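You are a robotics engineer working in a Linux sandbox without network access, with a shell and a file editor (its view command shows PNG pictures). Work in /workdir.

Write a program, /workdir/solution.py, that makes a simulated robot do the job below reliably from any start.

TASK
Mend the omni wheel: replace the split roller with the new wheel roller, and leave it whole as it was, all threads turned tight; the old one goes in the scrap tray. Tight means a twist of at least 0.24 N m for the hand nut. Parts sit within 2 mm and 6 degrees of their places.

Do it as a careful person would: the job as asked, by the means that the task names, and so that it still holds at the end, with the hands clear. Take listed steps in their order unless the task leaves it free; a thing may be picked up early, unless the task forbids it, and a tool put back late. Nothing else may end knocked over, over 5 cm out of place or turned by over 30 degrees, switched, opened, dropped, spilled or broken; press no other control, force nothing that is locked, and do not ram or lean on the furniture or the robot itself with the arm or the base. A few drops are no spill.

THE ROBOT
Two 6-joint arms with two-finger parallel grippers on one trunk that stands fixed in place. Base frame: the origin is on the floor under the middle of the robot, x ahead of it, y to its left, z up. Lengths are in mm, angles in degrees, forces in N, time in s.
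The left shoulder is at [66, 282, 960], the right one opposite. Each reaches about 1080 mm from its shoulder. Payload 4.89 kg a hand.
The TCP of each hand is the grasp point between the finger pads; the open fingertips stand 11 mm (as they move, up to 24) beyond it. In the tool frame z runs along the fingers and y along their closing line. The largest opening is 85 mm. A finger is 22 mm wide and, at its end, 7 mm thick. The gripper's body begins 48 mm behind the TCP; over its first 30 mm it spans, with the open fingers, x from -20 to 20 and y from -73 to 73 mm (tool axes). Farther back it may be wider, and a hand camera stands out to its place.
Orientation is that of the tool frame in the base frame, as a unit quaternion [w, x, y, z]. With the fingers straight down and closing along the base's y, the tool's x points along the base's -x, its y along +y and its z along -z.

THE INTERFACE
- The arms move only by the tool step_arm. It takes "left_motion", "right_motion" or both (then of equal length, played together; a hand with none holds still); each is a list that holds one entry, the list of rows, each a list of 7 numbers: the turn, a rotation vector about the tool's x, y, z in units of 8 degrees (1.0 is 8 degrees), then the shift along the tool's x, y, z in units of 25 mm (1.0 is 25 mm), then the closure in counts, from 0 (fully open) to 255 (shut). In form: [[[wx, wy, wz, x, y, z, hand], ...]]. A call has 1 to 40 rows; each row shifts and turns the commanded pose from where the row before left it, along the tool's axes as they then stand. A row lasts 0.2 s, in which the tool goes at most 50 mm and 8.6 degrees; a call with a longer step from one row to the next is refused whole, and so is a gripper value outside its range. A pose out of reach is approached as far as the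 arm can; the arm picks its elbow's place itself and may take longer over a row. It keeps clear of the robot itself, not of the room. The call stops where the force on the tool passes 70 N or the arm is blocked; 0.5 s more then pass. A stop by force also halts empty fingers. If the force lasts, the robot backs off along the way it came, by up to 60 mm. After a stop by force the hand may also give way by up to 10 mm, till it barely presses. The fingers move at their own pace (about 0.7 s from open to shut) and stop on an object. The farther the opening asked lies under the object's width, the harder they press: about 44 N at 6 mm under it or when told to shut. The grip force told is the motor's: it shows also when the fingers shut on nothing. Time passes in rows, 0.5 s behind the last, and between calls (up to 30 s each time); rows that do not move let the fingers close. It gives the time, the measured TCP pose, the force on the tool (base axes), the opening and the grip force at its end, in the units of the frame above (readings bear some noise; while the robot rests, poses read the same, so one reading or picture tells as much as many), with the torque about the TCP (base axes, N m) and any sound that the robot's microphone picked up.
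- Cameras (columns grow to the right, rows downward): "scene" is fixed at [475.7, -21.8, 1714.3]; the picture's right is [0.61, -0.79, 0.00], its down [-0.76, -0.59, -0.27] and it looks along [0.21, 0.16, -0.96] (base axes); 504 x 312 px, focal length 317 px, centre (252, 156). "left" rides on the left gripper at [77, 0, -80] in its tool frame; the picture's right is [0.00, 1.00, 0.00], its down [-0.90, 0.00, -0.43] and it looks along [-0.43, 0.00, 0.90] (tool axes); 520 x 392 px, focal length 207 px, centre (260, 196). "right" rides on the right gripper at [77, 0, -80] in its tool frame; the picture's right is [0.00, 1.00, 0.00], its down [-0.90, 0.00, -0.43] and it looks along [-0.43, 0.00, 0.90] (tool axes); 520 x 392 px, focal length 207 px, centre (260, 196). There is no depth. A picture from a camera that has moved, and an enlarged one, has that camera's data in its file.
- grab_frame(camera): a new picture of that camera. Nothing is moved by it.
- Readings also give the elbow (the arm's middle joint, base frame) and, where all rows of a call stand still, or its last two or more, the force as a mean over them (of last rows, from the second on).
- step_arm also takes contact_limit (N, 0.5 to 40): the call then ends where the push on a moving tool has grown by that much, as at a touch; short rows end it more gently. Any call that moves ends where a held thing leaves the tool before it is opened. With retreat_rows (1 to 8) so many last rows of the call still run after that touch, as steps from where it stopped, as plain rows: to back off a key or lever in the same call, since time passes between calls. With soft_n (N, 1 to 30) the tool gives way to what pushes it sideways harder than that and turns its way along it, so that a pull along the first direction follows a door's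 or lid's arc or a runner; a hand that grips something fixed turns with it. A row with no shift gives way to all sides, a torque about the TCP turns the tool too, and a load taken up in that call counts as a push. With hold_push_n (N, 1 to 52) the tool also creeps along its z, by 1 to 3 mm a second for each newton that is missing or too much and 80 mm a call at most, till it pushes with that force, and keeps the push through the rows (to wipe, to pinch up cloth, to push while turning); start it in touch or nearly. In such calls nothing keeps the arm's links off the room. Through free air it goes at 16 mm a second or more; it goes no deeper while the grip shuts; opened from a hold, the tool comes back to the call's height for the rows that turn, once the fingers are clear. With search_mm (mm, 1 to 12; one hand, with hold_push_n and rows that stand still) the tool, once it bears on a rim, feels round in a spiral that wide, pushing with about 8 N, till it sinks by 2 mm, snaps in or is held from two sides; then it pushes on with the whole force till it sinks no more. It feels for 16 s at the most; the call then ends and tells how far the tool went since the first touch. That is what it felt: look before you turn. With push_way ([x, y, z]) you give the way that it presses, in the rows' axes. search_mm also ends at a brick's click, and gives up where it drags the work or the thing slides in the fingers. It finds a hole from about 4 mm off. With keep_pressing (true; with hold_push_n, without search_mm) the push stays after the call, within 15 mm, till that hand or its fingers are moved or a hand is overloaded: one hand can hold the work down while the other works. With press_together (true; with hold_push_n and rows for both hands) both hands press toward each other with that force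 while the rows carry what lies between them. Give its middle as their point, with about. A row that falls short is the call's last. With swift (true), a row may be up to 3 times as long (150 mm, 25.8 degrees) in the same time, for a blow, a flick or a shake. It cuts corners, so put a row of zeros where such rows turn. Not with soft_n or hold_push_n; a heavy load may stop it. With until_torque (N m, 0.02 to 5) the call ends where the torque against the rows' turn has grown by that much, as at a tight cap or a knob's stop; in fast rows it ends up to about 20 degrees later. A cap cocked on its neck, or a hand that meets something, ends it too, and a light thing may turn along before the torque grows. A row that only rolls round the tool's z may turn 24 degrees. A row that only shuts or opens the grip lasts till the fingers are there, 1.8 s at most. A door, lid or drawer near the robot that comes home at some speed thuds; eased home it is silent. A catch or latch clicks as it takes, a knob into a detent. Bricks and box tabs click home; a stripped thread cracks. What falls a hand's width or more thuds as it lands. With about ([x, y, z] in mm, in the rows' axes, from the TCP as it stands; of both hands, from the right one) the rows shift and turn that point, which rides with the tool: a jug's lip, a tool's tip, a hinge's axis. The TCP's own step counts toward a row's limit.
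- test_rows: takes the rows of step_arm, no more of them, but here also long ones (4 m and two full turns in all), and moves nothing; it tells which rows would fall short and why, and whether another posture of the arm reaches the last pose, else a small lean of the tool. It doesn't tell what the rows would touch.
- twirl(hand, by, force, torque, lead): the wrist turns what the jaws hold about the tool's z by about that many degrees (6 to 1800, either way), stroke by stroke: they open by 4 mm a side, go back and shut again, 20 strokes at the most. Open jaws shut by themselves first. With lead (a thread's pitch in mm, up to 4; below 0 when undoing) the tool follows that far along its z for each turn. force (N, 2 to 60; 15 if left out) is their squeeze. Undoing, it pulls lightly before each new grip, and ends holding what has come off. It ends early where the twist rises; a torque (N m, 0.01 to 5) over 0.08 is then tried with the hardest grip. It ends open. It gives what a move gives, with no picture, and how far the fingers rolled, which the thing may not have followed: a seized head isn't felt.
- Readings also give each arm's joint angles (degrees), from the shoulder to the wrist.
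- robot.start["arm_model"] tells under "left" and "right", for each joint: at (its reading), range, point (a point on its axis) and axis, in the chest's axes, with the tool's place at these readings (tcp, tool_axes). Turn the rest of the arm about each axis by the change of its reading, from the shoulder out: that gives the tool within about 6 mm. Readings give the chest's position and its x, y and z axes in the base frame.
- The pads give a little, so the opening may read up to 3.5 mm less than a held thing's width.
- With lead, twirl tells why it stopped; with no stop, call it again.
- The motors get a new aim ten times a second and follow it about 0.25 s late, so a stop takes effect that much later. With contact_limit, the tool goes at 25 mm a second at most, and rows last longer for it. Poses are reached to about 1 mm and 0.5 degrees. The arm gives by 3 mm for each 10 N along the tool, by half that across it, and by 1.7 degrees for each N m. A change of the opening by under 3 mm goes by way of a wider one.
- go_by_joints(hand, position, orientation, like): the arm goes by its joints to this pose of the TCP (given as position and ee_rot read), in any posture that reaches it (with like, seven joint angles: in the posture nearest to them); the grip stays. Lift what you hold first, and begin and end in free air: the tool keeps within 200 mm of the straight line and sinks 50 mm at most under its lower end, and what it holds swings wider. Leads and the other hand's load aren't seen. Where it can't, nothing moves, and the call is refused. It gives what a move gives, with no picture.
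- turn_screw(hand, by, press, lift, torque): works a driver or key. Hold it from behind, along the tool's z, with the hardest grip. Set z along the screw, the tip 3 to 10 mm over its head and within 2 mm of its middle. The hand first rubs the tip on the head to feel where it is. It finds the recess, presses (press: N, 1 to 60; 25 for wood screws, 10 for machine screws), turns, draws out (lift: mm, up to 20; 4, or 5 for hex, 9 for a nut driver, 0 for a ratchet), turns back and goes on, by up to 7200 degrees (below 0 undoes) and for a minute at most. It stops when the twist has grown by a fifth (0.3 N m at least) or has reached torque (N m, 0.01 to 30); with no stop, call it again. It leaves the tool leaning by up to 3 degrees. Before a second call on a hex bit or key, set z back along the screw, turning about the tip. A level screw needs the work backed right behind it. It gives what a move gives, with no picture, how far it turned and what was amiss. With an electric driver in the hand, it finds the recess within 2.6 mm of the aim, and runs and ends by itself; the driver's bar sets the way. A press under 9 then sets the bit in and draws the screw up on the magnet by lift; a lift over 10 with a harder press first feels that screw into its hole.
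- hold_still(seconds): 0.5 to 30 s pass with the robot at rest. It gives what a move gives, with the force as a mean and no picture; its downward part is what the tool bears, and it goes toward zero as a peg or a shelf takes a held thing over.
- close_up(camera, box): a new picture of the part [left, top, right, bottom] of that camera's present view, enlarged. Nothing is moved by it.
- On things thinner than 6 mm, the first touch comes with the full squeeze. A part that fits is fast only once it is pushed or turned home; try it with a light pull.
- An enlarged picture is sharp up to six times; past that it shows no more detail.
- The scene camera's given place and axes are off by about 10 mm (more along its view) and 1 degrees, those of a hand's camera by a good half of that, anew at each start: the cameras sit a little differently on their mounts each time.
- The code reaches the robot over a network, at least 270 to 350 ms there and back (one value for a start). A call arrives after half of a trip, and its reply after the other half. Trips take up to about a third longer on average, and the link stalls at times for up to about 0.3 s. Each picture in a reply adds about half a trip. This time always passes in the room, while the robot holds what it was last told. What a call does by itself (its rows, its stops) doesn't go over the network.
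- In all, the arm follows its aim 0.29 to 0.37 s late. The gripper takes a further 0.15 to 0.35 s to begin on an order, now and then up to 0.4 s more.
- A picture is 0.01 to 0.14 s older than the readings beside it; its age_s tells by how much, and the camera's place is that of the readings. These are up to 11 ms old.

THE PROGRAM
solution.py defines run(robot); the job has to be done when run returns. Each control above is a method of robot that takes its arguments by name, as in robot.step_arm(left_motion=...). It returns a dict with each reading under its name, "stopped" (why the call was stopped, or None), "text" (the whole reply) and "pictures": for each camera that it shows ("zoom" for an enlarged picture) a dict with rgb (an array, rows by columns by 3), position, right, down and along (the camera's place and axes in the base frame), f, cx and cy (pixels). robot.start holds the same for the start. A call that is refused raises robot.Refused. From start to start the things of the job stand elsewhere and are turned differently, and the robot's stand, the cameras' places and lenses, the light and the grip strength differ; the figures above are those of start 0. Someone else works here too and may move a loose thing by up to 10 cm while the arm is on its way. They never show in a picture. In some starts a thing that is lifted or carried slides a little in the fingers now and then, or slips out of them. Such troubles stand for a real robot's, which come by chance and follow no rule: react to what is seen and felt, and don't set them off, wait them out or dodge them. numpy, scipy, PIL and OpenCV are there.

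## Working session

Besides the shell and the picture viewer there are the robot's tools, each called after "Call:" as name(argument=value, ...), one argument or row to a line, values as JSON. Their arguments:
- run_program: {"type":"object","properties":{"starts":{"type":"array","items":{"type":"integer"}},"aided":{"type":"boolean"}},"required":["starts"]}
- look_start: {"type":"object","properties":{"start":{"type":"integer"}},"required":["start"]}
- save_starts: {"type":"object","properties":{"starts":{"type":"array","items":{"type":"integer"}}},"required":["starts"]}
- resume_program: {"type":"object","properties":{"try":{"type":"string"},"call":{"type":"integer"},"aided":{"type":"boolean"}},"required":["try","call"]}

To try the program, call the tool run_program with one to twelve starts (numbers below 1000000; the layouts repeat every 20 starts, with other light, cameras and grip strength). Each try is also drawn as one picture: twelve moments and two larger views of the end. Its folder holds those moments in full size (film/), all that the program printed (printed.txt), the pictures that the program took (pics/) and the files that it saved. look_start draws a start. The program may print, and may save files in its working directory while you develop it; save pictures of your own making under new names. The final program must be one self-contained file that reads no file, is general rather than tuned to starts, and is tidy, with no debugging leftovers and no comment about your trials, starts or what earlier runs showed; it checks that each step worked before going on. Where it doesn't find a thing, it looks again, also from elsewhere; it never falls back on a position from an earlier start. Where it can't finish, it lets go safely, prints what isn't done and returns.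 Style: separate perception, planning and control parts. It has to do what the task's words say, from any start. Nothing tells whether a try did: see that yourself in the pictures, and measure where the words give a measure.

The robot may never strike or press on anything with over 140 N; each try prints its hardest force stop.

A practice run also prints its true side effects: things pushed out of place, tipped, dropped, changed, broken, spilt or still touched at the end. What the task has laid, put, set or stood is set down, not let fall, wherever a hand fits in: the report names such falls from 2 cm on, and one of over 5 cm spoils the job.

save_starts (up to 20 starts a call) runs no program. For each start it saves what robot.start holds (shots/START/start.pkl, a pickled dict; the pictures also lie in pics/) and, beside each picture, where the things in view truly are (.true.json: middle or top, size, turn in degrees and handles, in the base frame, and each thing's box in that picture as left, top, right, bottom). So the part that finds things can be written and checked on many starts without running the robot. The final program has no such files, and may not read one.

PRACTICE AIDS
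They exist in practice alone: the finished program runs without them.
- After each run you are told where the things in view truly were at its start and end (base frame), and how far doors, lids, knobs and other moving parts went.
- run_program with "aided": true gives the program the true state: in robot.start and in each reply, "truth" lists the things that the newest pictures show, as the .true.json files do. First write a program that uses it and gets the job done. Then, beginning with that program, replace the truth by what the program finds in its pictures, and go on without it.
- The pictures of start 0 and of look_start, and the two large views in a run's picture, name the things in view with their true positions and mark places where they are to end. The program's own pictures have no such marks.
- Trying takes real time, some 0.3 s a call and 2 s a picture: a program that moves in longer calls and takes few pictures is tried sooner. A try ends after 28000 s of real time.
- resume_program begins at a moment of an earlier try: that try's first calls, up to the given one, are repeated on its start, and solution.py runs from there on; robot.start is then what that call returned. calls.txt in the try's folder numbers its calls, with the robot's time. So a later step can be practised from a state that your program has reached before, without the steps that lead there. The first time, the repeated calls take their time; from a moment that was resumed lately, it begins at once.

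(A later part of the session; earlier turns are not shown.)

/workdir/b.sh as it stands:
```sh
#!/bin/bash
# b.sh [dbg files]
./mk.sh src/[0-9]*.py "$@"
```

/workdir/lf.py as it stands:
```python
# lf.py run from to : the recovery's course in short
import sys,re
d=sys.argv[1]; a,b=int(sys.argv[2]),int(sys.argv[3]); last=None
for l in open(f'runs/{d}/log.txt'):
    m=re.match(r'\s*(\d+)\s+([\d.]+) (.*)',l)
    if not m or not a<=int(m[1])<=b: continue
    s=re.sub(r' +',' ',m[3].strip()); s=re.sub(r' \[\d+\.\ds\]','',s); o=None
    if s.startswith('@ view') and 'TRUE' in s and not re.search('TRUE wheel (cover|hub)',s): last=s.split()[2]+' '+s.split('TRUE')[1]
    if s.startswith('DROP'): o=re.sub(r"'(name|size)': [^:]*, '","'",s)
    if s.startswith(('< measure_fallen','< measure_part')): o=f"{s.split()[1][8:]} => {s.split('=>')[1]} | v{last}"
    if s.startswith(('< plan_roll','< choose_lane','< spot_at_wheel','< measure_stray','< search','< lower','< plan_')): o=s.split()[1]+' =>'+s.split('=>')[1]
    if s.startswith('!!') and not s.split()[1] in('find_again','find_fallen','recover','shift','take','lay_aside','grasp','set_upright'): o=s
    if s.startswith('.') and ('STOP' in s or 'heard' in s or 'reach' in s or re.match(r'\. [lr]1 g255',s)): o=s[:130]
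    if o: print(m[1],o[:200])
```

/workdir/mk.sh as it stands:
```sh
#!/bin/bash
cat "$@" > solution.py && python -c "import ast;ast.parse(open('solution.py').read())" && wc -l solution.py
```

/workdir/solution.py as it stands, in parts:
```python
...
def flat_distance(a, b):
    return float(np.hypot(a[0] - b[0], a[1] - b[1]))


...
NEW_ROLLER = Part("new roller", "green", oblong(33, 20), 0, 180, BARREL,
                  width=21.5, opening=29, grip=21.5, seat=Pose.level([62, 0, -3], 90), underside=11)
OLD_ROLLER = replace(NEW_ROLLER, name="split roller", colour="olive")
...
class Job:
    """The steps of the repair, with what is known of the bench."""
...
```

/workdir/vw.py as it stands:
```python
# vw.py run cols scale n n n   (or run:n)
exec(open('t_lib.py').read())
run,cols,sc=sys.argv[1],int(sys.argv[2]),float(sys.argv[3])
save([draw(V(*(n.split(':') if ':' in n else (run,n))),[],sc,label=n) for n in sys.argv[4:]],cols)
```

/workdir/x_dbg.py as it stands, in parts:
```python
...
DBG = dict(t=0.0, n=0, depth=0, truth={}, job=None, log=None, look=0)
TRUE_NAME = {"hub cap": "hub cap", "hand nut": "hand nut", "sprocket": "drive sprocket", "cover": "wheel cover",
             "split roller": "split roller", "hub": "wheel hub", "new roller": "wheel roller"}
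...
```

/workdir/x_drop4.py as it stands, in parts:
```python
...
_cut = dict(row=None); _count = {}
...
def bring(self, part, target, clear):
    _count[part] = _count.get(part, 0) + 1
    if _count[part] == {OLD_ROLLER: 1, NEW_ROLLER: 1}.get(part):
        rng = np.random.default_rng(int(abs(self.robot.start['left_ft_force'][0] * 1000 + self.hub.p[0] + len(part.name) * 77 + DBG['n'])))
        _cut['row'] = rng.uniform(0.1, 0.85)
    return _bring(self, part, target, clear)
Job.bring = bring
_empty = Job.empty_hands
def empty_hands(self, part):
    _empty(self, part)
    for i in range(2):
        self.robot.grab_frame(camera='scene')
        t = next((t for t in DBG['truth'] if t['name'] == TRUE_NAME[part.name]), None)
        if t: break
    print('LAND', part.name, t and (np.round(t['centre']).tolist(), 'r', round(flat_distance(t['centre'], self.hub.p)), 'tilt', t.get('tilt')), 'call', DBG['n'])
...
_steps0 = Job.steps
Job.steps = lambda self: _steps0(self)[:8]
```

View /workdir/v/a.png

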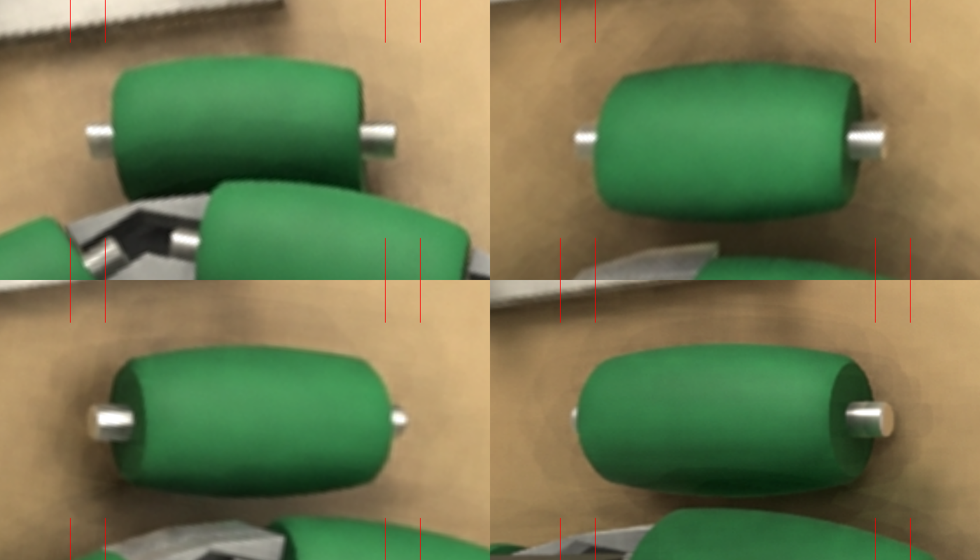

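```bash
cd /workdir && python - <<'EOF'
s=open('x_drop4.py').read()
s=s.replace("{OLD_ROLLER: 1, NEW_ROLLER: 1}.get(part)","{NEW_ROLLER: 1}.get(part)")
s=s.replace("rng.uniform(0.1, 0.85)","rng.uniform(0.1, 0.85)")
s=s.replace("_empty = Job.empty_hands","""_scrap = Job.scrap
def scrap(self, part):
    _count['scrap'] = _count.get('scrap', 0) + 1
    if _count['scrap'] == 1:
        rng = np.random.default_rng(int(abs(self.robot.start['left_ft_force'][0] * 1000 + self.hub.p[0] + DBG['n'])))
        _cut['row'] = rng.uniform(0.05, 0.5)
    return _scrap(self, part)
Job.scrap = scrap
_empty = Job.empty_hands""")
s=s.replace("len(part.name) * 77 + DBG['n']","len(part.name) * 77 + 200")
s=s.replace("""        t = next((t for t in DBG['truth'] if t['name'] == TRUE_NAME[part.name]), None)""",
"""        t = max((t for t in DBG['truth'] if t['name'] == TRUE_NAME[part.name]), key=lambda t: abs(flat_distance(t['centre'], self.hub.p) - 62) + abs(t['centre'][2] - 764), default=None)""")
s=s.replace("_steps0(self)[:8]","_steps0(self)[:7]")
open('x_drop4.py','w').write(s)
EOF
./b.sh x_dbg.py x_drop4.py && python -c "import ast;ast.parse(open('solution.py').read())" && echo ok
```

```text
1712 solution.py
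ok
```

Call:
run_program(
  starts=[100,101,102,103,104,105,106,107,108,109,110,111],
  aided=true,
)

```text
start 100: the program ran to its end; ended at 663 s after 265 calls; force stops 0; side effects: none; picture: runs/035_start100/film.png
truly, at the start (base frame, mm): wheel roller middle [775.0, -17.0, 764.0], turned 0.0 degrees; wheel roller middle [819.0, 1.0, 764.0], turned 45.0 degrees; wheel roller middle [837.0, 45.0, 764.0], turned 90.0 degrees; wheel roller middle [819.0, 89.0, 764.0], turned 135.0 degrees; wheel roller middle [775.0, 107.0, 764.0], turned 180.0 degrees; wheel roller middle [731.0, 89.0, 764.0], turned -135.0 degrees; wheel roller middle [713.0, 45.0, 764.0], turned -90.0 degrees; wheel roller middle [629.0, 93.0, 757.0], turned -107.0 degrees; wheel cover middle [775.0, 45.0, 776.0], turned -90.0 degrees; drive sprocket middle [775.0, 45.0, 793.0], turned -90.0 degrees; hand nut middle [775.0, 45.0, 808.0], turned -90.0 degrees; hub cap middle [775.0, 45.0, 824.0], turned -90.0 degrees; split roller middle [731.0, 1.0, 764.0], turned -45.0 degrees; omni scrap top [688.0, -124.0, 744.0], turned 63.0 degrees; folded t-shirt middle [778.0, 384.0, 771.0], turned -89.0 degrees; roller cradle middle [630.0, 93.0, 749.0], turned -107.0 degrees
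truly, at the end (base frame, mm): wheel roller middle [777.0, -17.0, 764.0], turned 2.0 degrees; wheel roller middle [820.0, 2.0, 764.0], turned 47.0 degrees; wheel roller middle [837.0, 47.0, 764.0], turned 92.0 degrees; wheel roller middle [818.0, 90.0, 764.0], turned 137.0 degrees; wheel roller middle [773.0, 107.0, 764.0], turned -178.0 degrees; wheel roller middle [730.0, 87.0, 764.0], turned -133.0 degrees; wheel roller middle [713.0, 43.0, 764.0], turned -88.0 degrees; wheel roller middle [733.0, -1.0, 764.0], turned -43.0 degrees; wheel cover middle [703.0, 188.0, 749.0], turned -78.0 degrees; drive sprocket middle [836.0, 161.0, 748.0], turned -79.0 degrees; hand nut middle [658.0, -3.0, 747.0], turned -10.0 degrees; hub cap middle [884.0, 216.0, 747.0], turned 21.0 degrees; split roller middle [676.0, -119.0, 755.0], turned -33.0 degrees; omni scrap top [687.0, -126.0, 744.0], turned 62.0 degrees
done: find the wheel, the new roller and the tray
done: take off the hub cap
done: take off the hand nut
done: take off the sprocket
done: take off the cover
the split roller is not in the fingers; looking for it
LAND split roller ([760.0, -57.0, 751.0], 'r', 103, 'tilt', 108) call 185
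done: put the split roller in the scrap tray
the new roller is not in the fingers; looking for it
LAND new roller ([704.0, -11.0, 751.0], 'r', 90, 'tilt', 96) call 228
done: fit the new roller
sim time 662.7 calls 265 looks 59

start 101: the program ran to its end; ended at 1083 s after 419 calls; force stops 0; side effects: none; picture: runs/035_start101/film.png
truly, at the start (base frame, mm): wheel roller middle [642.0, -30.0, 764.0], turned -45.0 degrees; wheel roller middle [686.0, -48.0, 764.0], turned 0.0 degrees; wheel roller middle [730.0, -30.0, 764.0], turned 45.0 degrees; wheel roller middle [748.0, 14.0, 764.0], turned 90.0 degrees; wheel roller middle [730.0, 58.0, 764.0], turned 135.0 degrees; wheel roller middle [686.0, 76.0, 764.0], turned 180.0 degrees; wheel roller middle [642.0, 58.0, 764.0], turned -135.0 degrees; wheel roller middle [827.0, 3.0, 757.0], turned -120.0 degrees; wheel cover middle [686.0, 14.0, 776.0], turned -135.0 degrees; drive sprocket middle [686.0, 14.0, 793.0], turned -135.0 degrees; hand nut middle [686.0, 14.0, 808.0], turned -135.0 degrees; hub cap middle [686.0, 14.0, 824.0], turned -135.0 degrees; split roller middle [624.0, 14.0, 764.0], turned -90.0 degrees; omni scrap top [595.0, -122.0, 744.0], turned -169.0 degrees; scrap tray middle [595.0, -122.0, 753.0], turned -169.0 degrees; wheel hub middle [686.0, 14.0, 789.0], turned -135.0 degrees
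truly, at the end (base frame, mm): wheel roller middle [643.0, -31.0, 764.0], turned -43.0 degrees; wheel roller middle [688.0, -48.0, 764.0], turned 2.0 degrees; wheel roller middle [731.0, -28.0, 764.0], turned 47.0 degrees; wheel roller middle [748.0, 16.0, 764.0], turned 92.0 degrees; wheel roller middle [728.0, 59.0, 764.0], turned 137.0 degrees; wheel roller middle [684.0, 76.0, 764.0], turned -178.0 degrees; wheel roller middle [640.0, 57.0, 764.0], turned -133.0 degrees; wheel roller middle [827.0, 3.0, 757.0], turned -120.0 degrees; wheel cover middle [726.0, 174.0, 749.0], turned -120.0 degrees; drive sprocket middle [575.0, 95.0, 748.0], turned 4.0 degrees; hand nut middle [490.0, -37.0, 747.0], turned -49.0 degrees; hub cap middle [807.0, 90.0, 747.0], turned -47.0 degrees; split roller middle [588.0, -18.0, 751.0], turned 79.0 degrees; omni scrap top [595.0, -124.0, 744.0], turned -170.0 degrees
done: find the wheel, the new roller and the tray
the hub cap is not in the fingers; looking for it
LAND hub cap ([806.0, 91.0, 747.0], 'r', 142, 'tilt', 0) call 57
done: take off the hub cap
done: take off the hand nut
done: take off the sprocket
done: take off the cover
the split roller is not in the fingers; looking for it
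LAND split roller ([588.0, -18.0, 751.0], 'r', 103, 'tilt', 139) call 219
something is in the way of the split roller; looking for it
LAND split roller ([588.0, -18.0, 751.0], 'r', 103, 'tilt', 139) call 241
the fingers didn't close on the split roller; looking for it
LAND split roller ([588.0, -18.0, 751.0], 'r', 103, 'tilt', 139) call 268
something is in the way of the split roller; looking for it
LAND split roller ([588.0, -18.0, 751.0], 'r', 103, 'tilt', 139) call 353
something is in the way of the split roller; looking for it
LAND split roller ([588.0, -18.0, 751.0], 'r', 103, 'tilt', 139) call 404
stopped because the split roller keeps getting away
not done: put the split roller in the scrap tray; fit the new roller
sim time 1083.3 calls 419 looks 124

start 102: the program ran to its end; ended at 590 s after 254 calls; force stops 0; side effects: none; picture: runs/035_start102/film.png
truly, at the start (base frame, mm): wheel roller middle [536.0, 6.0, 764.0], turned -45.0 degrees; wheel roller middle [580.0, -13.0, 764.0], turned 0.0 degrees; wheel roller middle [624.0, 6.0, 764.0], turned 45.0 degrees; wheel roller middle [642.0, 49.0, 764.0], turned 90.0 degrees; wheel roller middle [624.0, 93.0, 764.0], turned 135.0 degrees; wheel roller middle [580.0, 111.0, 764.0], turned 180.0 degrees; wheel roller middle [536.0, 93.0, 764.0], turned -135.0 degrees; wheel roller middle [622.0, 220.0, 757.0], turned -170.0 degrees; wheel cover middle [580.0, 49.0, 776.0], turned -135.0 degrees; drive sprocket middle [580.0, 49.0, 793.0], turned -135.0 degrees; hand nut middle [580.0, 49.0, 808.0], turned -135.0 degrees; hub cap middle [580.0, 49.0, 824.0], turned -135.0 degrees; split roller middle [518.0, 49.0, 764.0], turned -90.0 degrees; omni scrap top [491.0, -120.0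, 744.0], turned -149.0 degrees; scrap tray middle [491.0, -120.0, 753.0], turned -149.0 degrees; roller cradle middle [622.0, 219.0, 749.0], turned -170.0 degrees
truly, at the end (base frame, mm): wheel roller middle [537.0, 5.0, 764.0], turned -44.0 degrees; wheel roller middle [581.0, -13.0, 764.0], turned 1.0 degrees; wheel roller middle [625.0, 6.0, 764.0], turned 46.0 degrees; wheel roller middle [642.0, 51.0, 764.0], turned 91.0 degrees; wheel roller middle [623.0, 94.0, 764.0], turned 136.0 degrees; wheel roller middle [579.0, 111.0, 764.0], turned -179.0 degrees; wheel roller middle [535.0, 93.0, 764.0], turned -134.0 degrees; wheel roller middle [518.0, 48.0, 764.0], turned 90.0 degrees; wheel cover middle [743.0, 73.0, 749.0], turned -127.0 degrees; drive sprocket middle [633.0, -70.0, 748.0], turned -140.0 degrees; hand nut middle [448.0, 10.0, 747.0], turned -48.0 degrees; hub cap middle [537.0, 169.0, 747.0], turned -36.0 degrees; split roller middle [487.0, -115.0, 755.0], turned -54.0 degrees; omni scrap top [491.0, -121.0, 744.0], turned -149.0 degrees; roller cradle middle [622.0, 220.0, 749.0], turned -170.0 degrees
done: find the wheel, the new roller and the tray
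done: take off the hub cap
done: take off the hand nut
done: take off the sprocket
done: take off the cover
the split roller is not in the fingers; looking for it
LAND split roller ([518.0, 48.0, 764.0], 'r', 62, 'tilt', 34) call 186
done: put the split roller in the scrap tray
the new roller is not in the fingers; looking for it
LAND new roller ([708.0, 179.0, 751.0], 'r', 182, 'tilt', 140) call 220
done: fit the new roller
sim time 589.9 calls 254 looks 54

start 103: the program ran to its end; ended at 659 s after 275 calls; force stops 0; side effects: none; picture: runs/035_start103/film.png
truly, at the start (base frame, mm): wheel roller middle [536.0, 6.0, 764.0], turned -45.0 degrees; wheel roller middle [580.0, -13.0, 764.0], turned 0.0 degrees; wheel roller middle [624.0, 6.0, 764.0], turned 45.0 degrees; wheel roller middle [642.0, 49.0, 764.0], turned 90.0 degrees; wheel roller middle [624.0, 93.0, 764.0], turned 135.0 degrees; wheel roller middle [580.0, 111.0, 764.0], turned 180.0 degrees; wheel roller middle [536.0, 93.0, 764.0], turned -135.0 degrees; wheel roller middle [734.0, 131.0, 757.0], turned -124.0 degrees; wheel cover middle [580.0, 49.0, 776.0], turned -135.0 degrees; drive sprocket middle [580.0, 49.0, 793.0], turned -135.0 degrees; hand nut middle [580.0, 49.0, 808.0], turned -135.0 degrees; hub cap middle [580.0, 49.0, 824.0], turned -135.0 degrees; split roller middle [518.0, 49.0, 764.0], turned -90.0 degrees; omni scrap top [385.0, -25.0, 744.0], turned -137.0 degrees; wheel leaflet middle [859.0, -195.0, 873.0], turned -132.0 degrees; wheel hub middle [580.0, 49.0, 789.0], turned -135.0 degrees
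truly, at the end (base frame, mm): wheel roller middle [537.0, 4.0, 764.0], turned -44.0 degrees; wheel roller middle [582.0, -13.0, 764.0], turned 1.0 degrees; wheel roller middle [625.0, 7.0, 764.0], turned 46.0 degrees; wheel roller middle [642.0, 51.0, 764.0], turned 91.0 degrees; wheel roller middle [623.0, 94.0, 764.0], turned 137.0 degrees; wheel roller middle [579.0, 112.0, 764.0], turned -179.0 degrees; wheel roller middle [535.0, 92.0, 764.0], turned -134.0 degrees; wheel roller middle [518.0, 48.0, 764.0], turned 91.0 degrees; wheel cover middle [652.0, -100.0, 749.0], turned -142.0 degrees; drive sprocket middle [632.0, 169.0, 748.0], turned -116.0 degrees; hand nut middle [708.0, 21.0, 747.0], turned -36.0 degrees; hub cap middle [553.0, 177.0, 747.0], turned -35.0 degrees; split roller middle [377.0, -22.0, 755.0], turned -42.0 degrees; omni scrap top [385.0, -25.0, 744.0], turned -137.0 degrees
done: find the wheel, the new roller and the tray
done: take off the hub cap
done: take off the hand nut
the sprocket is not in the fingers; looking for it
LAND sprocket ([634.0, 172.0, 748.0], 'r', 134, 'tilt', 0) call 153
done: take off the sprocket
done: take off the cover
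the split roller is not in the fingers; looking for it
LAND split roller ([518.0, 48.0, 764.0], 'r', 62, 'tilt', 45) call 224
done: put the split roller in the scrap tray
the new roller is not in the fingers; looking for it
LAND new roller ([537.0, 4.0, 764.0], 'r', 63, 'tilt', 15) call 256
done: fit the new roller
sim time 658.5 calls 275 looks 57

start 104: the program ran to its end; ended at 651 s after 270 calls; force stops 0; side effects: none; picture: runs/035_start104/film.png
truly, at the start (base frame, mm): wheel roller middle [607.0, 6.0, 764.0], turned -45.0 degrees; wheel roller middle [651.0, -13.0, 764.0], turned 0.0 degrees; wheel roller middle [694.0, 6.0, 764.0], turned 45.0 degrees; wheel roller middle [713.0, 49.0, 764.0], turned 90.0 degrees; wheel roller middle [694.0, 93.0, 764.0], turned 135.0 degrees; wheel roller middle [651.0, 111.0, 764.0], turned 180.0 degrees; wheel roller middle [607.0, 93.0, 764.0], turned -135.0 degrees; wheel roller middle [809.0, 108.0, 757.0], turned -142.0 degrees; wheel cover middle [651.0, 49.0, 776.0], turned -135.0 degrees; drive sprocket middle [651.0, 49.0, 793.0], turned -135.0 degrees; hand nut middle [651.0, 49.0, 808.0], turned -135.0 degrees; hub cap middle [651.0, 49.0, 824.0], turned -135.0 degrees; split roller middle [589.0, 49.0, 764.0], turned -90.0 degrees; omni scrap top [469.0, -17.0, 744.0], turned -108.0 degrees; scrap tray middle [469.0, -17.0, 753.0], turned -108.0 degrees; wheel hub middle [651.0, 49.0, 789.0], turned -135.0 degrees
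truly, at the end (base frame, mm): wheel roller middle [608.0, 4.0, 764.0], turned -44.0 degrees; wheel roller middle [652.0, -13.0, 764.0], turned 2.0 degrees; wheel roller middle [696.0, 7.0, 764.0], turned 46.0 degrees; wheel roller middle [712.0, 51.0, 764.0], turned 91.0 degrees; wheel roller middle [693.0, 95.0, 764.0], turned 136.0 degrees; wheel roller middle [649.0, 112.0, 764.0], turned -178.0 degrees; wheel roller middle [606.0, 92.0, 764.0], turned -133.0 degrees; wheel roller middle [589.0, 48.0, 764.0], turned -88.0 degrees; wheel cover middle [638.0, -115.0, 749.0], turned -145.0 degrees; drive sprocket middle [702.0, 169.0, 748.0], turned -122.0 degrees; hand nut middle [610.0, 173.0, 747.0], turned -26.0 degrees; hub cap middle [779.0, 17.0, 747.0], turned -45.0 degrees; split roller middle [466.0, -19.0, 755.0], turned -18.0 degrees; omni scrap top [469.0, -17.0, 744.0], turned -108.0 degrees
done: find the wheel, the new roller and the tray
done: take off the hub cap
done: take off the hand nut
done: take off the sprocket
done: take off the cover
the split roller is not in the fingers; looking for it
LAND split roller ([589.0, 47.0, 764.0], 'r', 62, 'tilt', 15) call 183
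done: put the split roller in the scrap tray
the new roller is not in the fingers; looking for it
LAND new roller ([775.0, 92.0, 754.0], 'r', 131, 'tilt', 156) call 217
done: fit the new roller
sim time 651.3 calls 270 looks 59

start 105: the program ran to its end; ended at 828 s after 323 calls; force stops 0; side effects: omni split was dropped, not set down; picture: runs/035_start105/film.png
truly, at the start (base frame, mm): wheel roller middle [536.0, 6.0, 764.0], turned -45.0 degrees; wheel roller middle [580.0, -13.0, 764.0], turned 0.0 degrees; wheel roller middle [624.0, 6.0, 764.0], turned 45.0 degrees; wheel roller middle [642.0, 49.0, 764.0], turned 90.0 degrees; wheel roller middle [624.0, 93.0, 764.0], turned 135.0 degrees; wheel roller middle [580.0, 111.0, 764.0], turned 180.0 degrees; wheel roller middle [536.0, 93.0, 764.0], turned -135.0 degrees; wheel roller middle [597.0, 229.0, 757.0], turned -164.0 degrees; wheel cover middle [580.0, 49.0, 776.0], turned -135.0 degrees; drive sprocket middle [580.0, 49.0, 793.0], turned -135.0 degrees; hand nut middle [580.0, 49.0, 808.0], turned -135.0 degrees; hub cap middle [580.0, 49.0, 824.0], turned -135.0 degrees; split roller middle [518.0, 49.0, 764.0], turned -90.0 degrees; omni scrap top [497.0, 166.0, 744.0], turned 38.0 degrees; roller cradle middle [597.0, 228.0, 749.0], turned -164.0 degrees; folded t-shirt middle [821.0, 287.0, 771.0], turned -134.0 degrees
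truly, at the end (base frame, mm): wheel roller middle [537.0, 5.0, 764.0], turned -44.0 degrees; wheel roller middle [581.0, -12.0, 764.0], turned 1.0 degrees; wheel roller middle [624.0, 6.0, 764.0], turned 46.0 degrees; wheel roller middle [642.0, 50.0, 764.0], turned 91.0 degrees; wheel roller middle [623.0, 94.0, 764.0], turned 136.0 degrees; wheel roller middle [579.0, 112.0, 764.0], turned -179.0 degrees; wheel roller middle [535.0, 93.0, 764.0], turned -134.0 degrees; wheel roller middle [574.0, 138.0, 751.0], turned -121.0 degrees; wheel cover middle [568.0, -115.0, 749.0], turned -145.0 degrees; drive sprocket middle [700.0, -3.0, 748.0], turned -133.0 degrees; hand nut middle [700.0, 101.0, 747.0], turned -31.0 degrees; hub cap middle [673.0, 173.0, 747.0], turned -31.0 degrees; split roller middle [500.0, 177.0, 755.0], turned 7.0 degrees; omni scrap top [496.0, 168.0, 744.0], turned 39.0 degrees; scrap tray middle [496.0, 168.0, 753.0], turned 39.0 degrees; roller cradle middle [597.0, 229.0, 749.0], turned -164.0 degrees
done: find the wheel, the new roller and the tray
done: take off the hub cap
done: take off the hand nut
done: take off the sprocket
done: take off the cover
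the split roller is not in the fingers; looking for it
LAND split roller ([501.0, 176.0, 755.0], 'r', 149, 'tilt', 27) call 183
done: put the split roller in the scrap tray
the new roller is not in the fingers; looking for it
LAND new roller ([573.0, 137.0, 751.0], 'r', 88, 'tilt', 107) call 196
something is in the way of the new roller; looking for it
LAND new roller ([573.0, 138.0, 751.0], 'r', 89, 'tilt', 108) call 220
something is in the way of the new roller; looking for it
LAND new roller ([573.0, 138.0, 751.0], 'r', 89, 'tilt', 108) call 248
something is in the way of the new roller; looking for it
LAND new roller ([574.0, 138.0, 751.0], 'r', 89, 'tilt', 101) call 276
something is in the way of the new roller; looking for it
LAND new roller ([574.0, 138.0, 751.0], 'r', 89, 'tilt', 101) call 304
stopped because the new roller keeps getting away
not done: fit the new roller
sim time 827.9 calls 323 looks 91

start 106: the program ran to its end; ended at 846 s after 339 calls; force stops 0; side effects: none; picture: runs/035_start106/film.png
truly, at the start (base frame, mm): wheel roller middle [501.0, 41.0, 764.0], turned -45.0 degrees; wheel roller middle [544.0, 23.0, 764.0], turned 0.0 degrees; wheel roller middle [588.0, 41.0, 764.0], turned 45.0 degrees; wheel roller middle [606.0, 85.0, 764.0], turned 90.0 degrees; wheel roller middle [588.0, 129.0, 764.0], turned 135.0 degrees; wheel roller middle [544.0, 147.0, 764.0], turned 180.0 degrees; wheel roller middle [501.0, 129.0, 764.0], turned -135.0 degrees; wheel roller middle [609.0, 239.0, 757.0], turned -126.0 degrees; wheel cover middle [544.0, 85.0, 776.0], turned -135.0 degrees; drive sprocket middle [544.0, 85.0, 793.0], turned -135.0 degrees; hand nut middle [544.0, 85.0, 808.0], turned -135.0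 degrees; hub cap middle [544.0, 85.0, 824.0], turned -135.0 degrees; split roller middle [482.0, 85.0, 764.0], turned -90.0 degrees; omni scrap top [379.0, -5.0, 744.0], turned -159.0 degrees; folded t-shirt middle [786.0, 323.0, 771.0], turned -134.0 degrees; wheel hub middle [544.0, 85.0, 789.0], turned -135.0 degrees
truly, at the end (base frame, mm): wheel roller middle [502.0, 39.0, 764.0], turned -43.0 degrees; wheel roller middle [547.0, 23.0, 764.0], turned 2.0 degrees; wheel roller middle [590.0, 43.0, 764.0], turned 47.0 degrees; wheel roller middle [606.0, 87.0, 764.0], turned 92.0 degrees; wheel roller middle [587.0, 130.0, 764.0], turned 137.0 degrees; wheel roller middle [542.0, 147.0, 764.0], turned -178.0 degrees; wheel roller middle [499.0, 127.0, 764.0], turned -133.0 degrees; wheel roller middle [482.0, 83.0, 764.0], turned 92.0 degrees; wheel cover middle [533.0, -79.0, 749.0], turned -146.0 degrees; drive sprocket middle [665.0, 32.0, 748.0], turned -133.0 degrees; hand nut middle [665.0, 137.0, 747.0], turned -29.0 degrees; hub cap middle [517.0, 213.0, 747.0], turned -31.0 degrees; split roller middle [375.0, -1.0, 755.0], turned -66.0 degrees; omni scrap top [377.0, -5.0, 744.0], turned -159.0 degrees; roller cradle middle [614.0, 240.0, 749.0], turned -122.0 degrees
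done: find the wheel, the new roller and the tray
done: take off the hub cap
done: take off the hand nut
done: take off the sprocket
done: take off the cover
the split roller is not in the fingers; looking for it
LAND split roller ([458.0, -29.0, 751.0], 'r', 143, 'tilt', 56) call 184
something is in the way of the split roller; looking for it
LAND split roller ([458.0, -29.0, 751.0], 'r', 143, 'tilt', 56) call 204
something is in the way of the split roller; looking for it
LAND split roller ([458.0, -29.0, 751.0], 'r', 143, 'tilt', 56) call 230
done: put the split roller in the scrap tray
the new roller is not in the fingers; looking for it
LAND new roller ([585.0, 309.0, 751.0], 'r', 227, 'tilt', 55) call 304
done: fit the new roller
sim time 846.3 calls 339 looks 87

start 107: the program ran to its end; ended at 653 s after 268 calls; force stops 0; side effects: none; picture: runs/035_start107/film.png
truly, at the start (base frame, mm): wheel roller middle [571.0, -30.0, 764.0], turned -45.0 degrees; wheel roller middle [615.0, -48.0, 764.0], turned 0.0 degrees; wheel roller middle [659.0, -30.0, 764.0], turned 45.0 degrees; wheel roller middle [677.0, 14.0, 764.0], turned 90.0 degrees; wheel roller middle [659.0, 58.0, 764.0], turned 135.0 degrees; wheel roller middle [615.0, 76.0, 764.0], turned 180.0 degrees; wheel roller middle [571.0, 58.0, 764.0], turned -135.0 degrees; wheel roller middle [684.0, 161.0, 757.0], turned -159.0 degrees; wheel cover middle [615.0, 14.0, 776.0], turned -135.0 degrees; drive sprocket middle [615.0, 14.0, 793.0], turned -135.0 degrees; hand nut middle [615.0, 14.0, 808.0], turned -135.0 degrees; hub cap middle [615.0, 14.0, 824.0], turned -135.0 degrees; split roller middle [553.0, 14.0, 764.0], turned -90.0 degrees; omni scrap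 top [623.0, -190.0, 744.0], turned -160.0 degrees; scrap tray middle [623.0, -190.0, 753.0], turned -160.0 degrees; wheel leaflet middle [886.0, -221.0, 873.0], turned -140.0 degrees
truly, at the end (base frame, mm): wheel roller middle [573.0, -32.0, 764.0], turned -43.0 degrees; wheel roller middle [617.0, -48.0, 764.0], turned 2.0 degrees; wheel roller middle [660.0, -28.0, 764.0], turned 47.0 degrees; wheel roller middle [677.0, 16.0, 764.0], turned 92.0 degrees; wheel roller middle [657.0, 59.0, 764.0], turned 137.0 degrees; wheel roller middle [613.0, 76.0, 764.0], turned -178.0 degrees; wheel roller middle [570.0, 56.0, 764.0], turned -133.0 degrees; wheel roller middle [553.0, 12.0, 764.0], turned -88.0 degrees; wheel cover middle [471.0, -66.0, 749.0], turned -145.0 degrees; drive sprocket middle [735.0, 65.0, 748.0], turned -126.0 degrees; hand nut middle [587.0, 142.0, 747.0], turned -30.0 degrees; hub cap middle [744.0, -22.0, 747.0], turned -46.0 degrees; split roller middle [622.0, -186.0, 755.0], turned -66.0 degrees; omni scrap top [623.0, -191.0, 744.0], turned -160.0 degrees
done: find the wheel, the new roller and the tray
done: take off the hub cap
done: take off the hand nut
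done: take off the sprocket
done: take off the cover
the split roller is not in the fingers; looking for it
LAND split roller ([553.0, 13.0, 768.0], 'r', 62, 'tilt', 9) call 182
done: put the split roller in the scrap tray
the new roller is not in the fingers; looking for it
LAND new roller ([619.0, 120.0, 751.0], 'r', 106, 'tilt', 56) call 218
the new roller is not in the fingers; looking for it
LAND new roller ([617.0, -48.0, 764.0], 'r', 62, 'tilt', 15) call 248
done: fit the new roller
sim time 652.4 calls 268 looks 57

start 108: the program ran to its end; ended at 908 s after 353 calls; force stops 0; side effects: none; picture: runs/035_start108/film.png
truly, at the start (base frame, mm): wheel roller middle [571.0, 41.0, 764.0], turned -45.0 degrees; wheel roller middle [615.0, 23.0, 764.0], turned 0.0 degrees; wheel roller middle [659.0, 41.0, 764.0], turned 45.0 degrees; wheel roller middle [677.0, 85.0, 764.0], turned 90.0 degrees; wheel roller middle [659.0, 129.0, 764.0], turned 135.0 degrees; wheel roller middle [615.0, 147.0, 764.0], turned 180.0 degrees; wheel roller middle [571.0, 129.0, 764.0], turned -135.0 degrees; wheel roller middle [778.0, 112.0, 757.0], turned -172.0 degrees; wheel cover middle [615.0, 85.0, 776.0], turned -135.0 degrees; drive sprocket middle [615.0, 85.0, 793.0], turned -135.0 degrees; hand nut middle [615.0, 85.0, 808.0], turned -135.0 degrees; hub cap middle [615.0, 85.0, 824.0], turned -135.0 degrees; split roller middle [553.0, 85.0, 764.0], turned -90.0 degrees; omni scrap top [460.0, -16.0, 744.0], turned 163.0 degrees; scrap tray middle [460.0, -16.0, 753.0], turned 163.0 degrees; folded t-shirt middle [857.0, 323.0, 771.0], turned -134.0 degrees
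truly, at the end (base frame, mm): wheel roller middle [573.0, 40.0, 764.0], turned -44.0 degrees; wheel roller middle [617.0, 23.0, 764.0], turned 2.0 degrees; wheel roller middle [660.0, 42.0, 764.0], turned 47.0 degrees; wheel roller middle [677.0, 87.0, 764.0], turned 92.0 degrees; wheel roller middle [658.0, 130.0, 764.0], turned 137.0 degrees; wheel roller middle [613.0, 147.0, 764.0], turned -178.0 degrees; wheel roller middle [570.0, 128.0, 764.0], turned -133.0 degrees; wheel roller middle [778.0, 112.0, 757.0], turned -172.0 degrees; wheel cover middle [655.0, 245.0, 749.0], turned -118.0 degrees; drive sprocket middle [615.0, -171.0, 748.0], turned -144.0 degrees; hand nut middle [479.0, 113.0, 747.0], turned -37.0 degrees; hub cap middle [496.0, -126.0, 747.0], turned -39.0 degrees; split roller middle [522.0, 51.0, 751.0], turned 58.0 degrees; omni scrap top [460.0, -18.0, 744.0], turned 162.0 degrees
done: find the wheel, the new roller and the tray
done: take off the hub cap
done: take off the hand nut
done: take off the sprocket
done: take off the cover
the split roller is not in the fingers; looking for it
LAND split roller ([522.0, 51.0, 751.0], 'r', 99, 'tilt', 150) call 184
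something is in the way of the split roller; looking for it
LAND split roller ([522.0, 51.0, 751.0], 'r', 99, 'tilt', 150) call 204
the fingers didn't close on the split roller; looking for it
LAND split roller ([522.0, 51.0, 751.0], 'r', 99, 'tilt', 150) call 246
the split roller doesn't lie so that it can be taken; looking for it
LAND split roller ([522.0, 51.0, 751.0], 'r', 99, 'tilt', 150) call 290
something is in the way of the split roller; looking for it
LAND split roller ([522.0, 51.0, 751.0], 'r', 99, 'tilt', 150) call 338
stopped because the split roller keeps getting away
not done: put the split roller in the scrap tray; fit the new roller
sim time 908.0 calls 353 looks 104

start 109: the program ran to its end; ended at 690 s after 279 calls; force stops 0; side effects: none; picture: runs/035_start109/film.png
truly, at the start (base frame, mm): wheel roller middle [642.0, 41.0, 764.0], turned -45.0 degrees; wheel roller middle [686.0, 23.0, 764.0], turned 0.0 degrees; wheel roller middle [730.0, 41.0, 764.0], turned 45.0 degrees; wheel roller middle [748.0, 85.0, 764.0], turned 90.0 degrees; wheel roller middle [730.0, 129.0, 764.0], turned 135.0 degrees; wheel roller middle [686.0, 147.0, 764.0], turned 180.0 degrees; wheel roller middle [642.0, 129.0, 764.0], turned -135.0 degrees; wheel roller middle [813.0, 162.0, 757.0], turned -126.0 degrees; wheel cover middle [686.0, 85.0, 776.0], turned -135.0 degrees; drive sprocket middle [686.0, 85.0, 793.0], turned -135.0 degrees; hand nut middle [686.0, 85.0, 808.0], turned -135.0 degrees; hub cap middle [686.0, 85.0, 824.0], turned -135.0 degrees; split roller middle [624.0, 85.0, 764.0], turned -90.0 degrees; omni scrap top [562.0, -52.0, 744.0], turned -132.0 degrees; scrap tray middle [562.0, -52.0, 753.0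], turned -132.0 degrees; folded t-shirt middle [927.0, 323.0, 771.0], turned -134.0 degrees
truly, at the end (base frame, mm): wheel roller middle [644.0, 39.0, 764.0], turned -43.0 degrees; wheel roller middle [688.0, 23.0, 764.0], turned 2.0 degrees; wheel roller middle [731.0, 43.0, 764.0], turned 47.0 degrees; wheel roller middle [748.0, 87.0, 764.0], turned 92.0 degrees; wheel roller middle [728.0, 130.0, 764.0], turned 137.0 degrees; wheel roller middle [684.0, 147.0, 764.0], turned -178.0 degrees; wheel roller middle [641.0, 127.0, 764.0], turned -133.0 degrees; wheel roller middle [624.0, 82.0, 764.0], turned -88.0 degrees; wheel cover middle [714.0, 249.0, 749.0], turned -118.0 degrees; drive sprocket middle [698.0, -48.0, 748.0], turned -142.0 degrees; hand nut middle [546.0, 102.0, 747.0], turned -35.0 degrees; hub cap middle [819.0, 69.0, 747.0], turned -31.0 degrees; split roller middle [584.0, -37.0, 755.0], turned 20.0 degrees; omni scrap top [563.0, -52.0, 744.0], turned -131.0 degrees
done: find the wheel, the new roller and the tray
done: take off the hub cap
done: take off the hand nut
done: take off the sprocket
done: take off the cover
the split roller is not in the fingers; looking for it
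LAND split roller ([584.0, -37.0, 755.0], 'r', 159, 'tilt', 68) call 183
done: put the split roller in the scrap tray
the new roller is not in the fingers; looking for it
LAND new roller ([692.0, 129.0, 776.0], 'r', 44, 'tilt', 147) call 198
something is in the way of the new roller; looking for it
LAND new roller ([692.0, 129.0, 776.0], 'r', 44, 'tilt', 147) call 212
done: fit the new roller
sim time 690.0 calls 279 looks 62

start 110: the program ran to its end; ended at 603 s after 260 calls; force stops 0; side effects: none; picture: runs/035_start110/film.png
truly, at the start (base frame, mm): wheel roller middle [501.0, 41.0, 764.0], turned -45.0 degrees; wheel roller middle [544.0, 23.0, 764.0], turned 0.0 degrees; wheel roller middle [588.0, 41.0, 764.0], turned 45.0 degrees; wheel roller middle [606.0, 85.0, 764.0], turned 90.0 degrees; wheel roller middle [588.0, 129.0, 764.0], turned 135.0 degrees; wheel roller middle [544.0, 147.0, 764.0], turned 180.0 degrees; wheel roller middle [501.0, 129.0, 764.0], turned -135.0 degrees; wheel roller middle [638.0, 165.0, 757.0], turned -118.0 degrees; wheel cover middle [544.0, 85.0, 776.0], turned -135.0 degrees; drive sprocket middle [544.0, 85.0, 793.0], turned -135.0 degrees; hand nut middle [544.0, 85.0, 808.0], turned -135.0 degrees; hub cap middle [544.0, 85.0, 824.0], turned -135.0 degrees; split roller middle [482.0, 85.0, 764.0], turned -90.0 degrees; omni scrap top [395.0, -2.0, 744.0], turned 148.0 degrees; wheel leaflet middle [753.0, -155.0, 873.0], turned -121.0 degrees; wheel hub middle [544.0, 85.0, 789.0], turned -135.0 degrees
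truly, at the end (base frame, mm): wheel roller middle [502.0, 40.0, 764.0], turned -44.0 degrees; wheel roller middle [546.0, 23.0, 764.0], turned 1.0 degrees; wheel roller middle [589.0, 42.0, 764.0], turned 46.0 degrees; wheel roller middle [606.0, 87.0, 764.0], turned 91.0 degrees; wheel roller middle [587.0, 130.0, 764.0], turned 136.0 degrees; wheel roller middle [543.0, 147.0, 764.0], turned -179.0 degrees; wheel roller middle [499.0, 128.0, 764.0], turned -134.0 degrees; wheel roller middle [483.0, 83.0, 764.0], turned 91.0 degrees; wheel cover middle [560.0, -79.0, 749.0], turned -146.0 degrees; drive sprocket middle [516.0, 213.0, 748.0], turned -120.0 degrees; hand nut middle [676.0, 81.0, 747.0], turned -33.0 degrees; hub cap middle [597.0, 252.0, 747.0], turned -25.0 degrees; split roller middle [384.0, 5.0, 755.0], turned -126.0 degrees; omni scrap top [394.0, -2.0, 744.0], turned 148.0 degrees
done: find the wheel, the new roller and the tray
done: take off the hub cap
done: take off the hand nut
done: take off the sprocket
done: take off the cover
the split roller is not in the fingers; looking for it
LAND split roller ([482.0, 83.0, 764.0], 'r', 62, 'tilt', 15) call 190
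done: put the split roller in the scrap tray
the new roller is not in the fingers; looking for it
LAND new roller ([634.0, 250.0, 751.0], 'r', 188, 'tilt', 57) call 226
done: fit the new roller
sim time 602.5 calls 260 looks 54

start 111: the program ran to its end; ended at 990 s after 379 calls; force stops 0; side effects: none; picture: runs/035_start111/film.png
truly, at the start (base frame, mm): wheel roller middle [607.0, 6.0, 764.0], turned -45.0 degrees; wheel roller middle [651.0, -13.0, 764.0], turned 0.0 degrees; wheel roller middle [694.0, 6.0, 764.0], turned 45.0 degrees; wheel roller middle [713.0, 49.0, 764.0], turned 90.0 degrees; wheel roller middle [694.0, 93.0, 764.0], turned 135.0 degrees; wheel roller middle [651.0, 111.0, 764.0], turned 180.0 degrees; wheel roller middle [607.0, 93.0, 764.0], turned -135.0 degrees; wheel roller middle [604.0, 162.0, 757.0], turned -150.0 degrees; wheel cover middle [651.0, 49.0, 776.0], turned -135.0 degrees; drive sprocket middle [651.0, 49.0, 793.0], turned -135.0 degrees; hand nut middle [651.0, 49.0, 808.0], turned -135.0 degrees; hub cap middle [651.0, 49.0, 824.0], turned -135.0 degrees; split roller middle [589.0, 49.0, 764.0], turned -90.0 degrees; omni scrap top [538.0, -61.0, 744.0], turned -118.0 degrees; scrap tray middle [538.0, -61.0, 753.0], turned -118.0 degrees; roller cradle middle [604.0, 161.0, 749.0], turned -150.0 degrees
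truly, at the end (base frame, mm): wheel roller middle [608.0, 4.0, 764.0], turned -43.0 degrees; wheel roller middle [653.0, -12.0, 764.0], turned 2.0 degrees; wheel roller middle [696.0, 7.0, 764.0], turned 47.0 degrees; wheel roller middle [712.0, 51.0, 764.0], turned 92.0 degrees; wheel roller middle [693.0, 95.0, 764.0], turned 137.0 degrees; wheel roller middle [649.0, 112.0, 764.0], turned -178.0 degrees; wheel roller middle [605.0, 92.0, 764.0], turned -133.0 degrees; wheel roller middle [602.0, 47.0, 762.0], turned 37.0 degrees; wheel cover middle [811.0, 82.0, 749.0], turned -127.0 degrees; drive sprocket middle [702.0, 169.0, 748.0], turned -122.0 degrees; hand nut middle [670.0, -82.0, 747.0], turned -45.0 degrees; hub cap middle [511.0, 69.0, 747.0], turned -46.0 degrees; split roller middle [569.0, -50.0, 755.0], turned 169.0 degrees; omni scrap top [539.0, -62.0, 744.0], turned -119.0 degrees
done: find the wheel, the new roller and the tray
done: take off the hub cap
done: take off the hand nut
done: take off the sprocket
done: take off the cover
the split roller is not in the fingers; looking for it
LAND split roller ([569.0, -50.0, 755.0], 'r', 129, 'tilt', 124) call 188
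done: put the split roller in the scrap tray
the new roller is not in the fingers; looking for it
LAND new roller ([602.0, 47.0, 762.0], 'r', 49, 'tilt', 93) call 202
the new roller doesn't lie so that it can be taken; looking for it
LAND new roller ([602.0, 47.0, 762.0], 'r', 49, 'tilt', 93) call 244
the new roller doesn't lie so that it can be taken; looking for it
LAND new roller ([602.0, 47.0, 762.0], 'r', 49, 'tilt', 93) call 286
the new roller doesn't lie so that it can be taken; looking for it
LAND new roller ([602.0, 47.0, 762.0], 'r', 49, 'tilt', 93) call 328
the new roller doesn't lie so that it can be taken; looking for it
LAND new roller ([602.0, 47.0, 762.0], 'r', 49, 'tilt', 93) call 370
stopped because the new roller keeps getting away
not done: fit the new roller
sim time 989.9 calls 379 looks 120
```

```bash
cd /workdir
for d in 019_start8 021_start56 029_start121 034_start102 035_start101 035_start103 035_start107 026_start117; do echo "== $d"; grep -E "w=(0|1|2)\.[0-9] " runs/$d/log.txt | grep "g255" | cut -c1-175 | head -3; done; echo; python lf.py 035_start101 219 270 | cut -c1-190; echo; python lf.py 035_start108 184 248 | cut -c1-190
```

```text
== 019_start8
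  52  127.9         . l20 g255  p=[ 560.3 -114.5  789. ] y-36.8 F=[0.1 0.  0.3] Tz=0.03 w=0.1 STOP stopped in row 20 (left hand): the held thing left the tool; the commanded p
== 021_start56
== 029_start121
 124  299.7         . l27 g255  p=[601.5  -8.  873.6] y51.6 F=[-0.6 -0.9  0.5] Tz=0.01 w=0.0 STOP stopped in row 13 (left hand): the held thing left the tool; the commanded po
== 034_start102
 131  297.0         . l27 g255  p=[449.8   9.7 787.8] y-32.6 F=[-0.1 -0.1  0.6] Tz=0.02 w=0.0 STOP stopped in row 27 (left hand): the held thing left the tool; the commanded p
== 035_start101
== 035_start103
 151  363.8         . l13 g255  p=[632.1 168.9 791.2] y-11.5 F=[-0.9  0.4  0.2] Tz=0.0 w=0.0 STOP heard: thud stopped in row 13 (left hand): the held thing left the tool; the 
== 035_start107
 246  598.0       . l19 g255  p=[552.   11.9 814.7] y-88.1 F=[0.2 0.1 0.4] Tz=-0.01 w=0.2 STOP stopped in row 19 (left hand): the held thing left the tool; the commanded pose 
== 026_start117
 263  704.0         . l15 g255  p=[628.4 128.2 875.2] y1.0 F=[ 0.1 -0.4  0. ] Tz=0.0 w=0.1 STOP stopped in row 8 (left hand): the held thing left the tool; the commanded pose 

229 spot_at_wheel => None
233 search => <[552.96 32.08 750.9 ] y13.7 t0.0>
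235 part =>  <[548.25 19.93 750.9 ] y30.0 t0.0> | v54  drive sprocket [546.0, 31.0, 748.0] y-137.0 t0
237 part =>  <[547.22 19.45 750.9 ] y35.5 t0.0> | v55  drive sprocket [546.0, 31.0, 748.0] y-137.0 t0
239 . l9 g169 {'contact_limit': 5} p=[547.5 19.8 779.6] y35.3 F=[-0.1 0.2 -0.1] Tz=0.01 w=28.9 STOP stopped in row 9 (left hand): the 
239 !! close_on Mishap something is in the way of the split roller
239 !! pick_up Mishap something is in the way of the split roller
251 spot_at_wheel => None
255 search => <[540.92 28.15 750.9 ] y119.5 t0.0>
257 part =>  <[542.46 29.03 750.9 ] y120.5 t0.0> | v63  drive sprocket [546.0, 31.0, 748.0] y-137.0 t0
261 choose_lane => <[586.12 109.17 739.9 ] y52.3 t0.0>
261 plan_roll => (54, <[542.46 29.03 768.88] y-149.5 t0.0>, <[586.12 109.17 757.88] y-127.7 t0.0>)
266 . l1 g255 p=[542.6 29.5 769.5] y30.5 F=[-0.2 -0.3 0.3] Tz=-0.04 w=0.2
266 !! close_on Mishap the fingers didn't close on the split roller
266 !! roll_over Mishap the fingers didn't close on the split roller
266 !! pick_up Mishap the fingers didn't close on the split roller

194 spot_at_wheel => None
198 search => <[613.7 -47.45 751.3 ] y42.1 t0.0>
200 part =>  <[611.49 -46.6 751.3 ] y31.2 t0.0> | v42  drive sprocket [615.0, -47.0, 748.0] y-144.0 t0
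202 . l9 g169 {'contact_limit': 5} p=[612.1 -46.9 779.5] y31.1 F=[-0.5 0.2 1.7] Tz=-0.01 w=28.9 STOP stopped in row 9 (left hand): the
202 !! close_on Mishap something is in the way of the split roller
202 !! pick_up Mishap something is in the way of the split roller
214 spot_at_wheel => None
218 search => <[615.2 -47.89 751.3 ] y-40.8 t0.0>
220 part =>  None | v50  drive sprocket [616.0, -47.0, 748.0] y-144.0 t0
226 spot_at_wheel => None
230 search => <[616.4 -46.69 751.3 ] y-40.8 t0.0>
232 part =>  <[623.59 -36.65 751.3 ] y-23.1 t0.0> | v56  drive sprocket [616.0, -47.0, 748.0] y-144.0 t0
234 part =>  <[621.22 -37.65 751.3 ] y-47.6 t0.0> | v57  drive sprocket [616.0, -47.0, 748.0] y-144.0 t0
236 part =>  <[621.28 -37.3 751.3 ] y-56.6 t0.0> | v58  drive sprocket [616.0, -47.0, 748.0] y-144.0 t0
240 choose_lane => <[ 635.14 -185.34 740.3 ] y55.7 t0.0>
240 plan_roll => (54, <[626.29 -34. 769.28] y-146.6 t0.0>, <[ 638.52 -180.38 758.28] y-124.3 t0.0>)
244 . l1 g255 p=[626.4 -33.9 768.4] y33.6 F=[ 0. -0.5 -0.5] Tz=0.01 w=0.1
244 !! close_on Mishap the fingers didn't close on the split roller
244 !! roll_over Mishap the fingers didn't close on the split roller
244 !! pick_up Mishap the fingers didn't close on the split roller
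```

```bash
cd /workdir && python lf.py 035_start106 184 262 | cut -c1-170; echo; python lf.py 035_start105 196 250 | cut -c1-170; echo; python lf.py 035_start111 202 230 | cut -c1-170; python vw.py 035_start105 4 0.75 44 45 035_start111:39 035_start111:40 035_start101:54 035_start101:52 035_start108:41 035_start106:42
```

```text
194 spot_at_wheel => None
198 search => <[461.01 -28.97 751.4 ] y-77.2 t0.0>
200 part =>  <[458.3 -28.58 751.4 ] y-73.8 t0.0> | v42  split roller [458.0, -29.0, 751.0] y-74.0 t56
202 . l9 g169 {'contact_limit': 5} p=[459.4 -29.9 789.4] y-74.0 F=[ 0.9 -0.3 0.2] Tz=-0.01 w=28.8 STOP stopped in row 8 (left hand): t
202 !! close_on Mishap something is in the way of the split roller
202 !! pick_up Mishap something is in the way of the split roller
214 spot_at_wheel => None
218 search => <[459.51 -29.87 751.4 ] y-49.8 t0.0>
220 part =>  <[458.02 -28.67 751.4 ] y-74.5 t0.0> | v50  split roller [458.0, -29.0, 751.0] y-74.0 t56
222 part =>  <[457.93 -28.69 751.4 ] y-71.1 t0.0> | v51  split roller [458.0, -29.0, 751.0] y-74.0 t56
226 choose_lane => <[674.52 -59.98 740.4 ] y53.4 t0.0>
226 plan_roll => (54, <[457.93 -28.69 769.38] y-161.1 t0.0>, <[674.52 -59.98 758.38] y-126.6 t0.0>)
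228 . l9 g94 {'contact_limit': 5} p=[458. -28.6 785.7] y19.1 F=[ 0.1 -0.8 0. ] Tz=-0.02 w=54.2 STOP stopped in row 8 (left hand): the 
228 !! close_on Mishap something is in the way of the split roller
228 !! roll_over Mishap something is in the way of the split roller
228 !! pick_up Mishap something is in the way of the split roller
240 spot_at_wheel => None
244 search => <[459.14 -29.99 751.4 ] y-47.1 t0.0>
246 part =>  <[458.2 -28.65 751.4 ] y-74.5 t0.0> | v61  split roller [458.0, -29.0, 751.0] y-74.0 t56
248 part =>  <[457.62 -28.64 751.4 ] y-69.9 t0.0> | v62  split roller [458.0, -29.0, 751.0] y-74.0 t56
252 choose_lane => <[674.58 -59.82 740.4 ] y53.4 t0.0>
252 plan_roll => (54, <[457.62 -28.64 769.38] y-159.9 t0.0>, <[674.58 -59.82 758.38] y-126.6 t0.0>)
256 . l1 g255 p=[457.3 -28.7 769.1] y19.8 F=[-0.5 0.5 0.2] Tz=0.03 w=43.9
260 lower => 10.62

204 spot_at_wheel => None
208 search => <[573.96 136.14 757.1 ] y47.9 t0.0>
214 measure_stray_roller => <[573.5 137.18 751.09] y61.7 t0.0>
216 part =>  <[573.18 136.85 751.09] y61.9 t0.0> | v46  wheel roller [573.0, 137.0, 751.0] y-118.0 t107
218 . l9 g169 {'contact_limit': 5} p=[572.8 137.2 795.2] y62.0 F=[ 0.6 0.7 -0.5] Tz=-0.02 w=28.9 STOP stopped in row 7 (left hand): th
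218 !! close_on Mishap something is in the way of the new roller
218 !! pick_up Mishap something is in the way of the new roller
228 spot_at_wheel => None
232 search => <[574.39 138.06 757.1 ] y49.9 t0.0>
238 measure_stray_roller => <[573.65 138.13 751.1 ] y58.5 t0.0>
240 part =>  <[573.42 137.68 751.1 ] y59.1 t0.0> | v56  wheel roller [573.0, 138.0, 751.0] y-121.0 t108
244 choose_lane => <[ 434.67 -100.56 740.1 ] y1.5 t0.0>
244 plan_roll => (54, <[568.26 140.76 769.08] y149.1 t0.0>, <[ 428.67 -100.72 758.08] y-178.5 t0.0>)
246 . l9 g94 {'contact_limit': 5} p=[569.1 139.7 793. ] y-30.6 F=[ 1.2 -0.9 2.4] Tz=0.02 w=54.0 STOP stopped in row 7 (left hand): the
246 !! close_on Mishap something is in the way of the new roller
246 !! roll_over Mishap something is in the way of the new roller
246 !! pick_up Mishap something is in the way of the new roller

204 part =>  None | vNone
210 spot_at_wheel => <[602.54 47.63 778.4 ] y163.7 t0.0>
212 part =>  None | v41  wheel roller [602.0, 47.0, 762.0] y37.0 t93
218 spot_at_wheel => <[604.04 47.63 778.4 ] y163.7 t0.0>
220 part =>  None | v45  wheel roller [602.0, 47.0, 762.0] y37.0 t93
226 spot_at_wheel => <[601.04 47.63 778.4 ] y175.7 t0.0>
228 part =>  None | v49  wheel roller [602.0, 47.0, 762.0] y37.0 t93
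```

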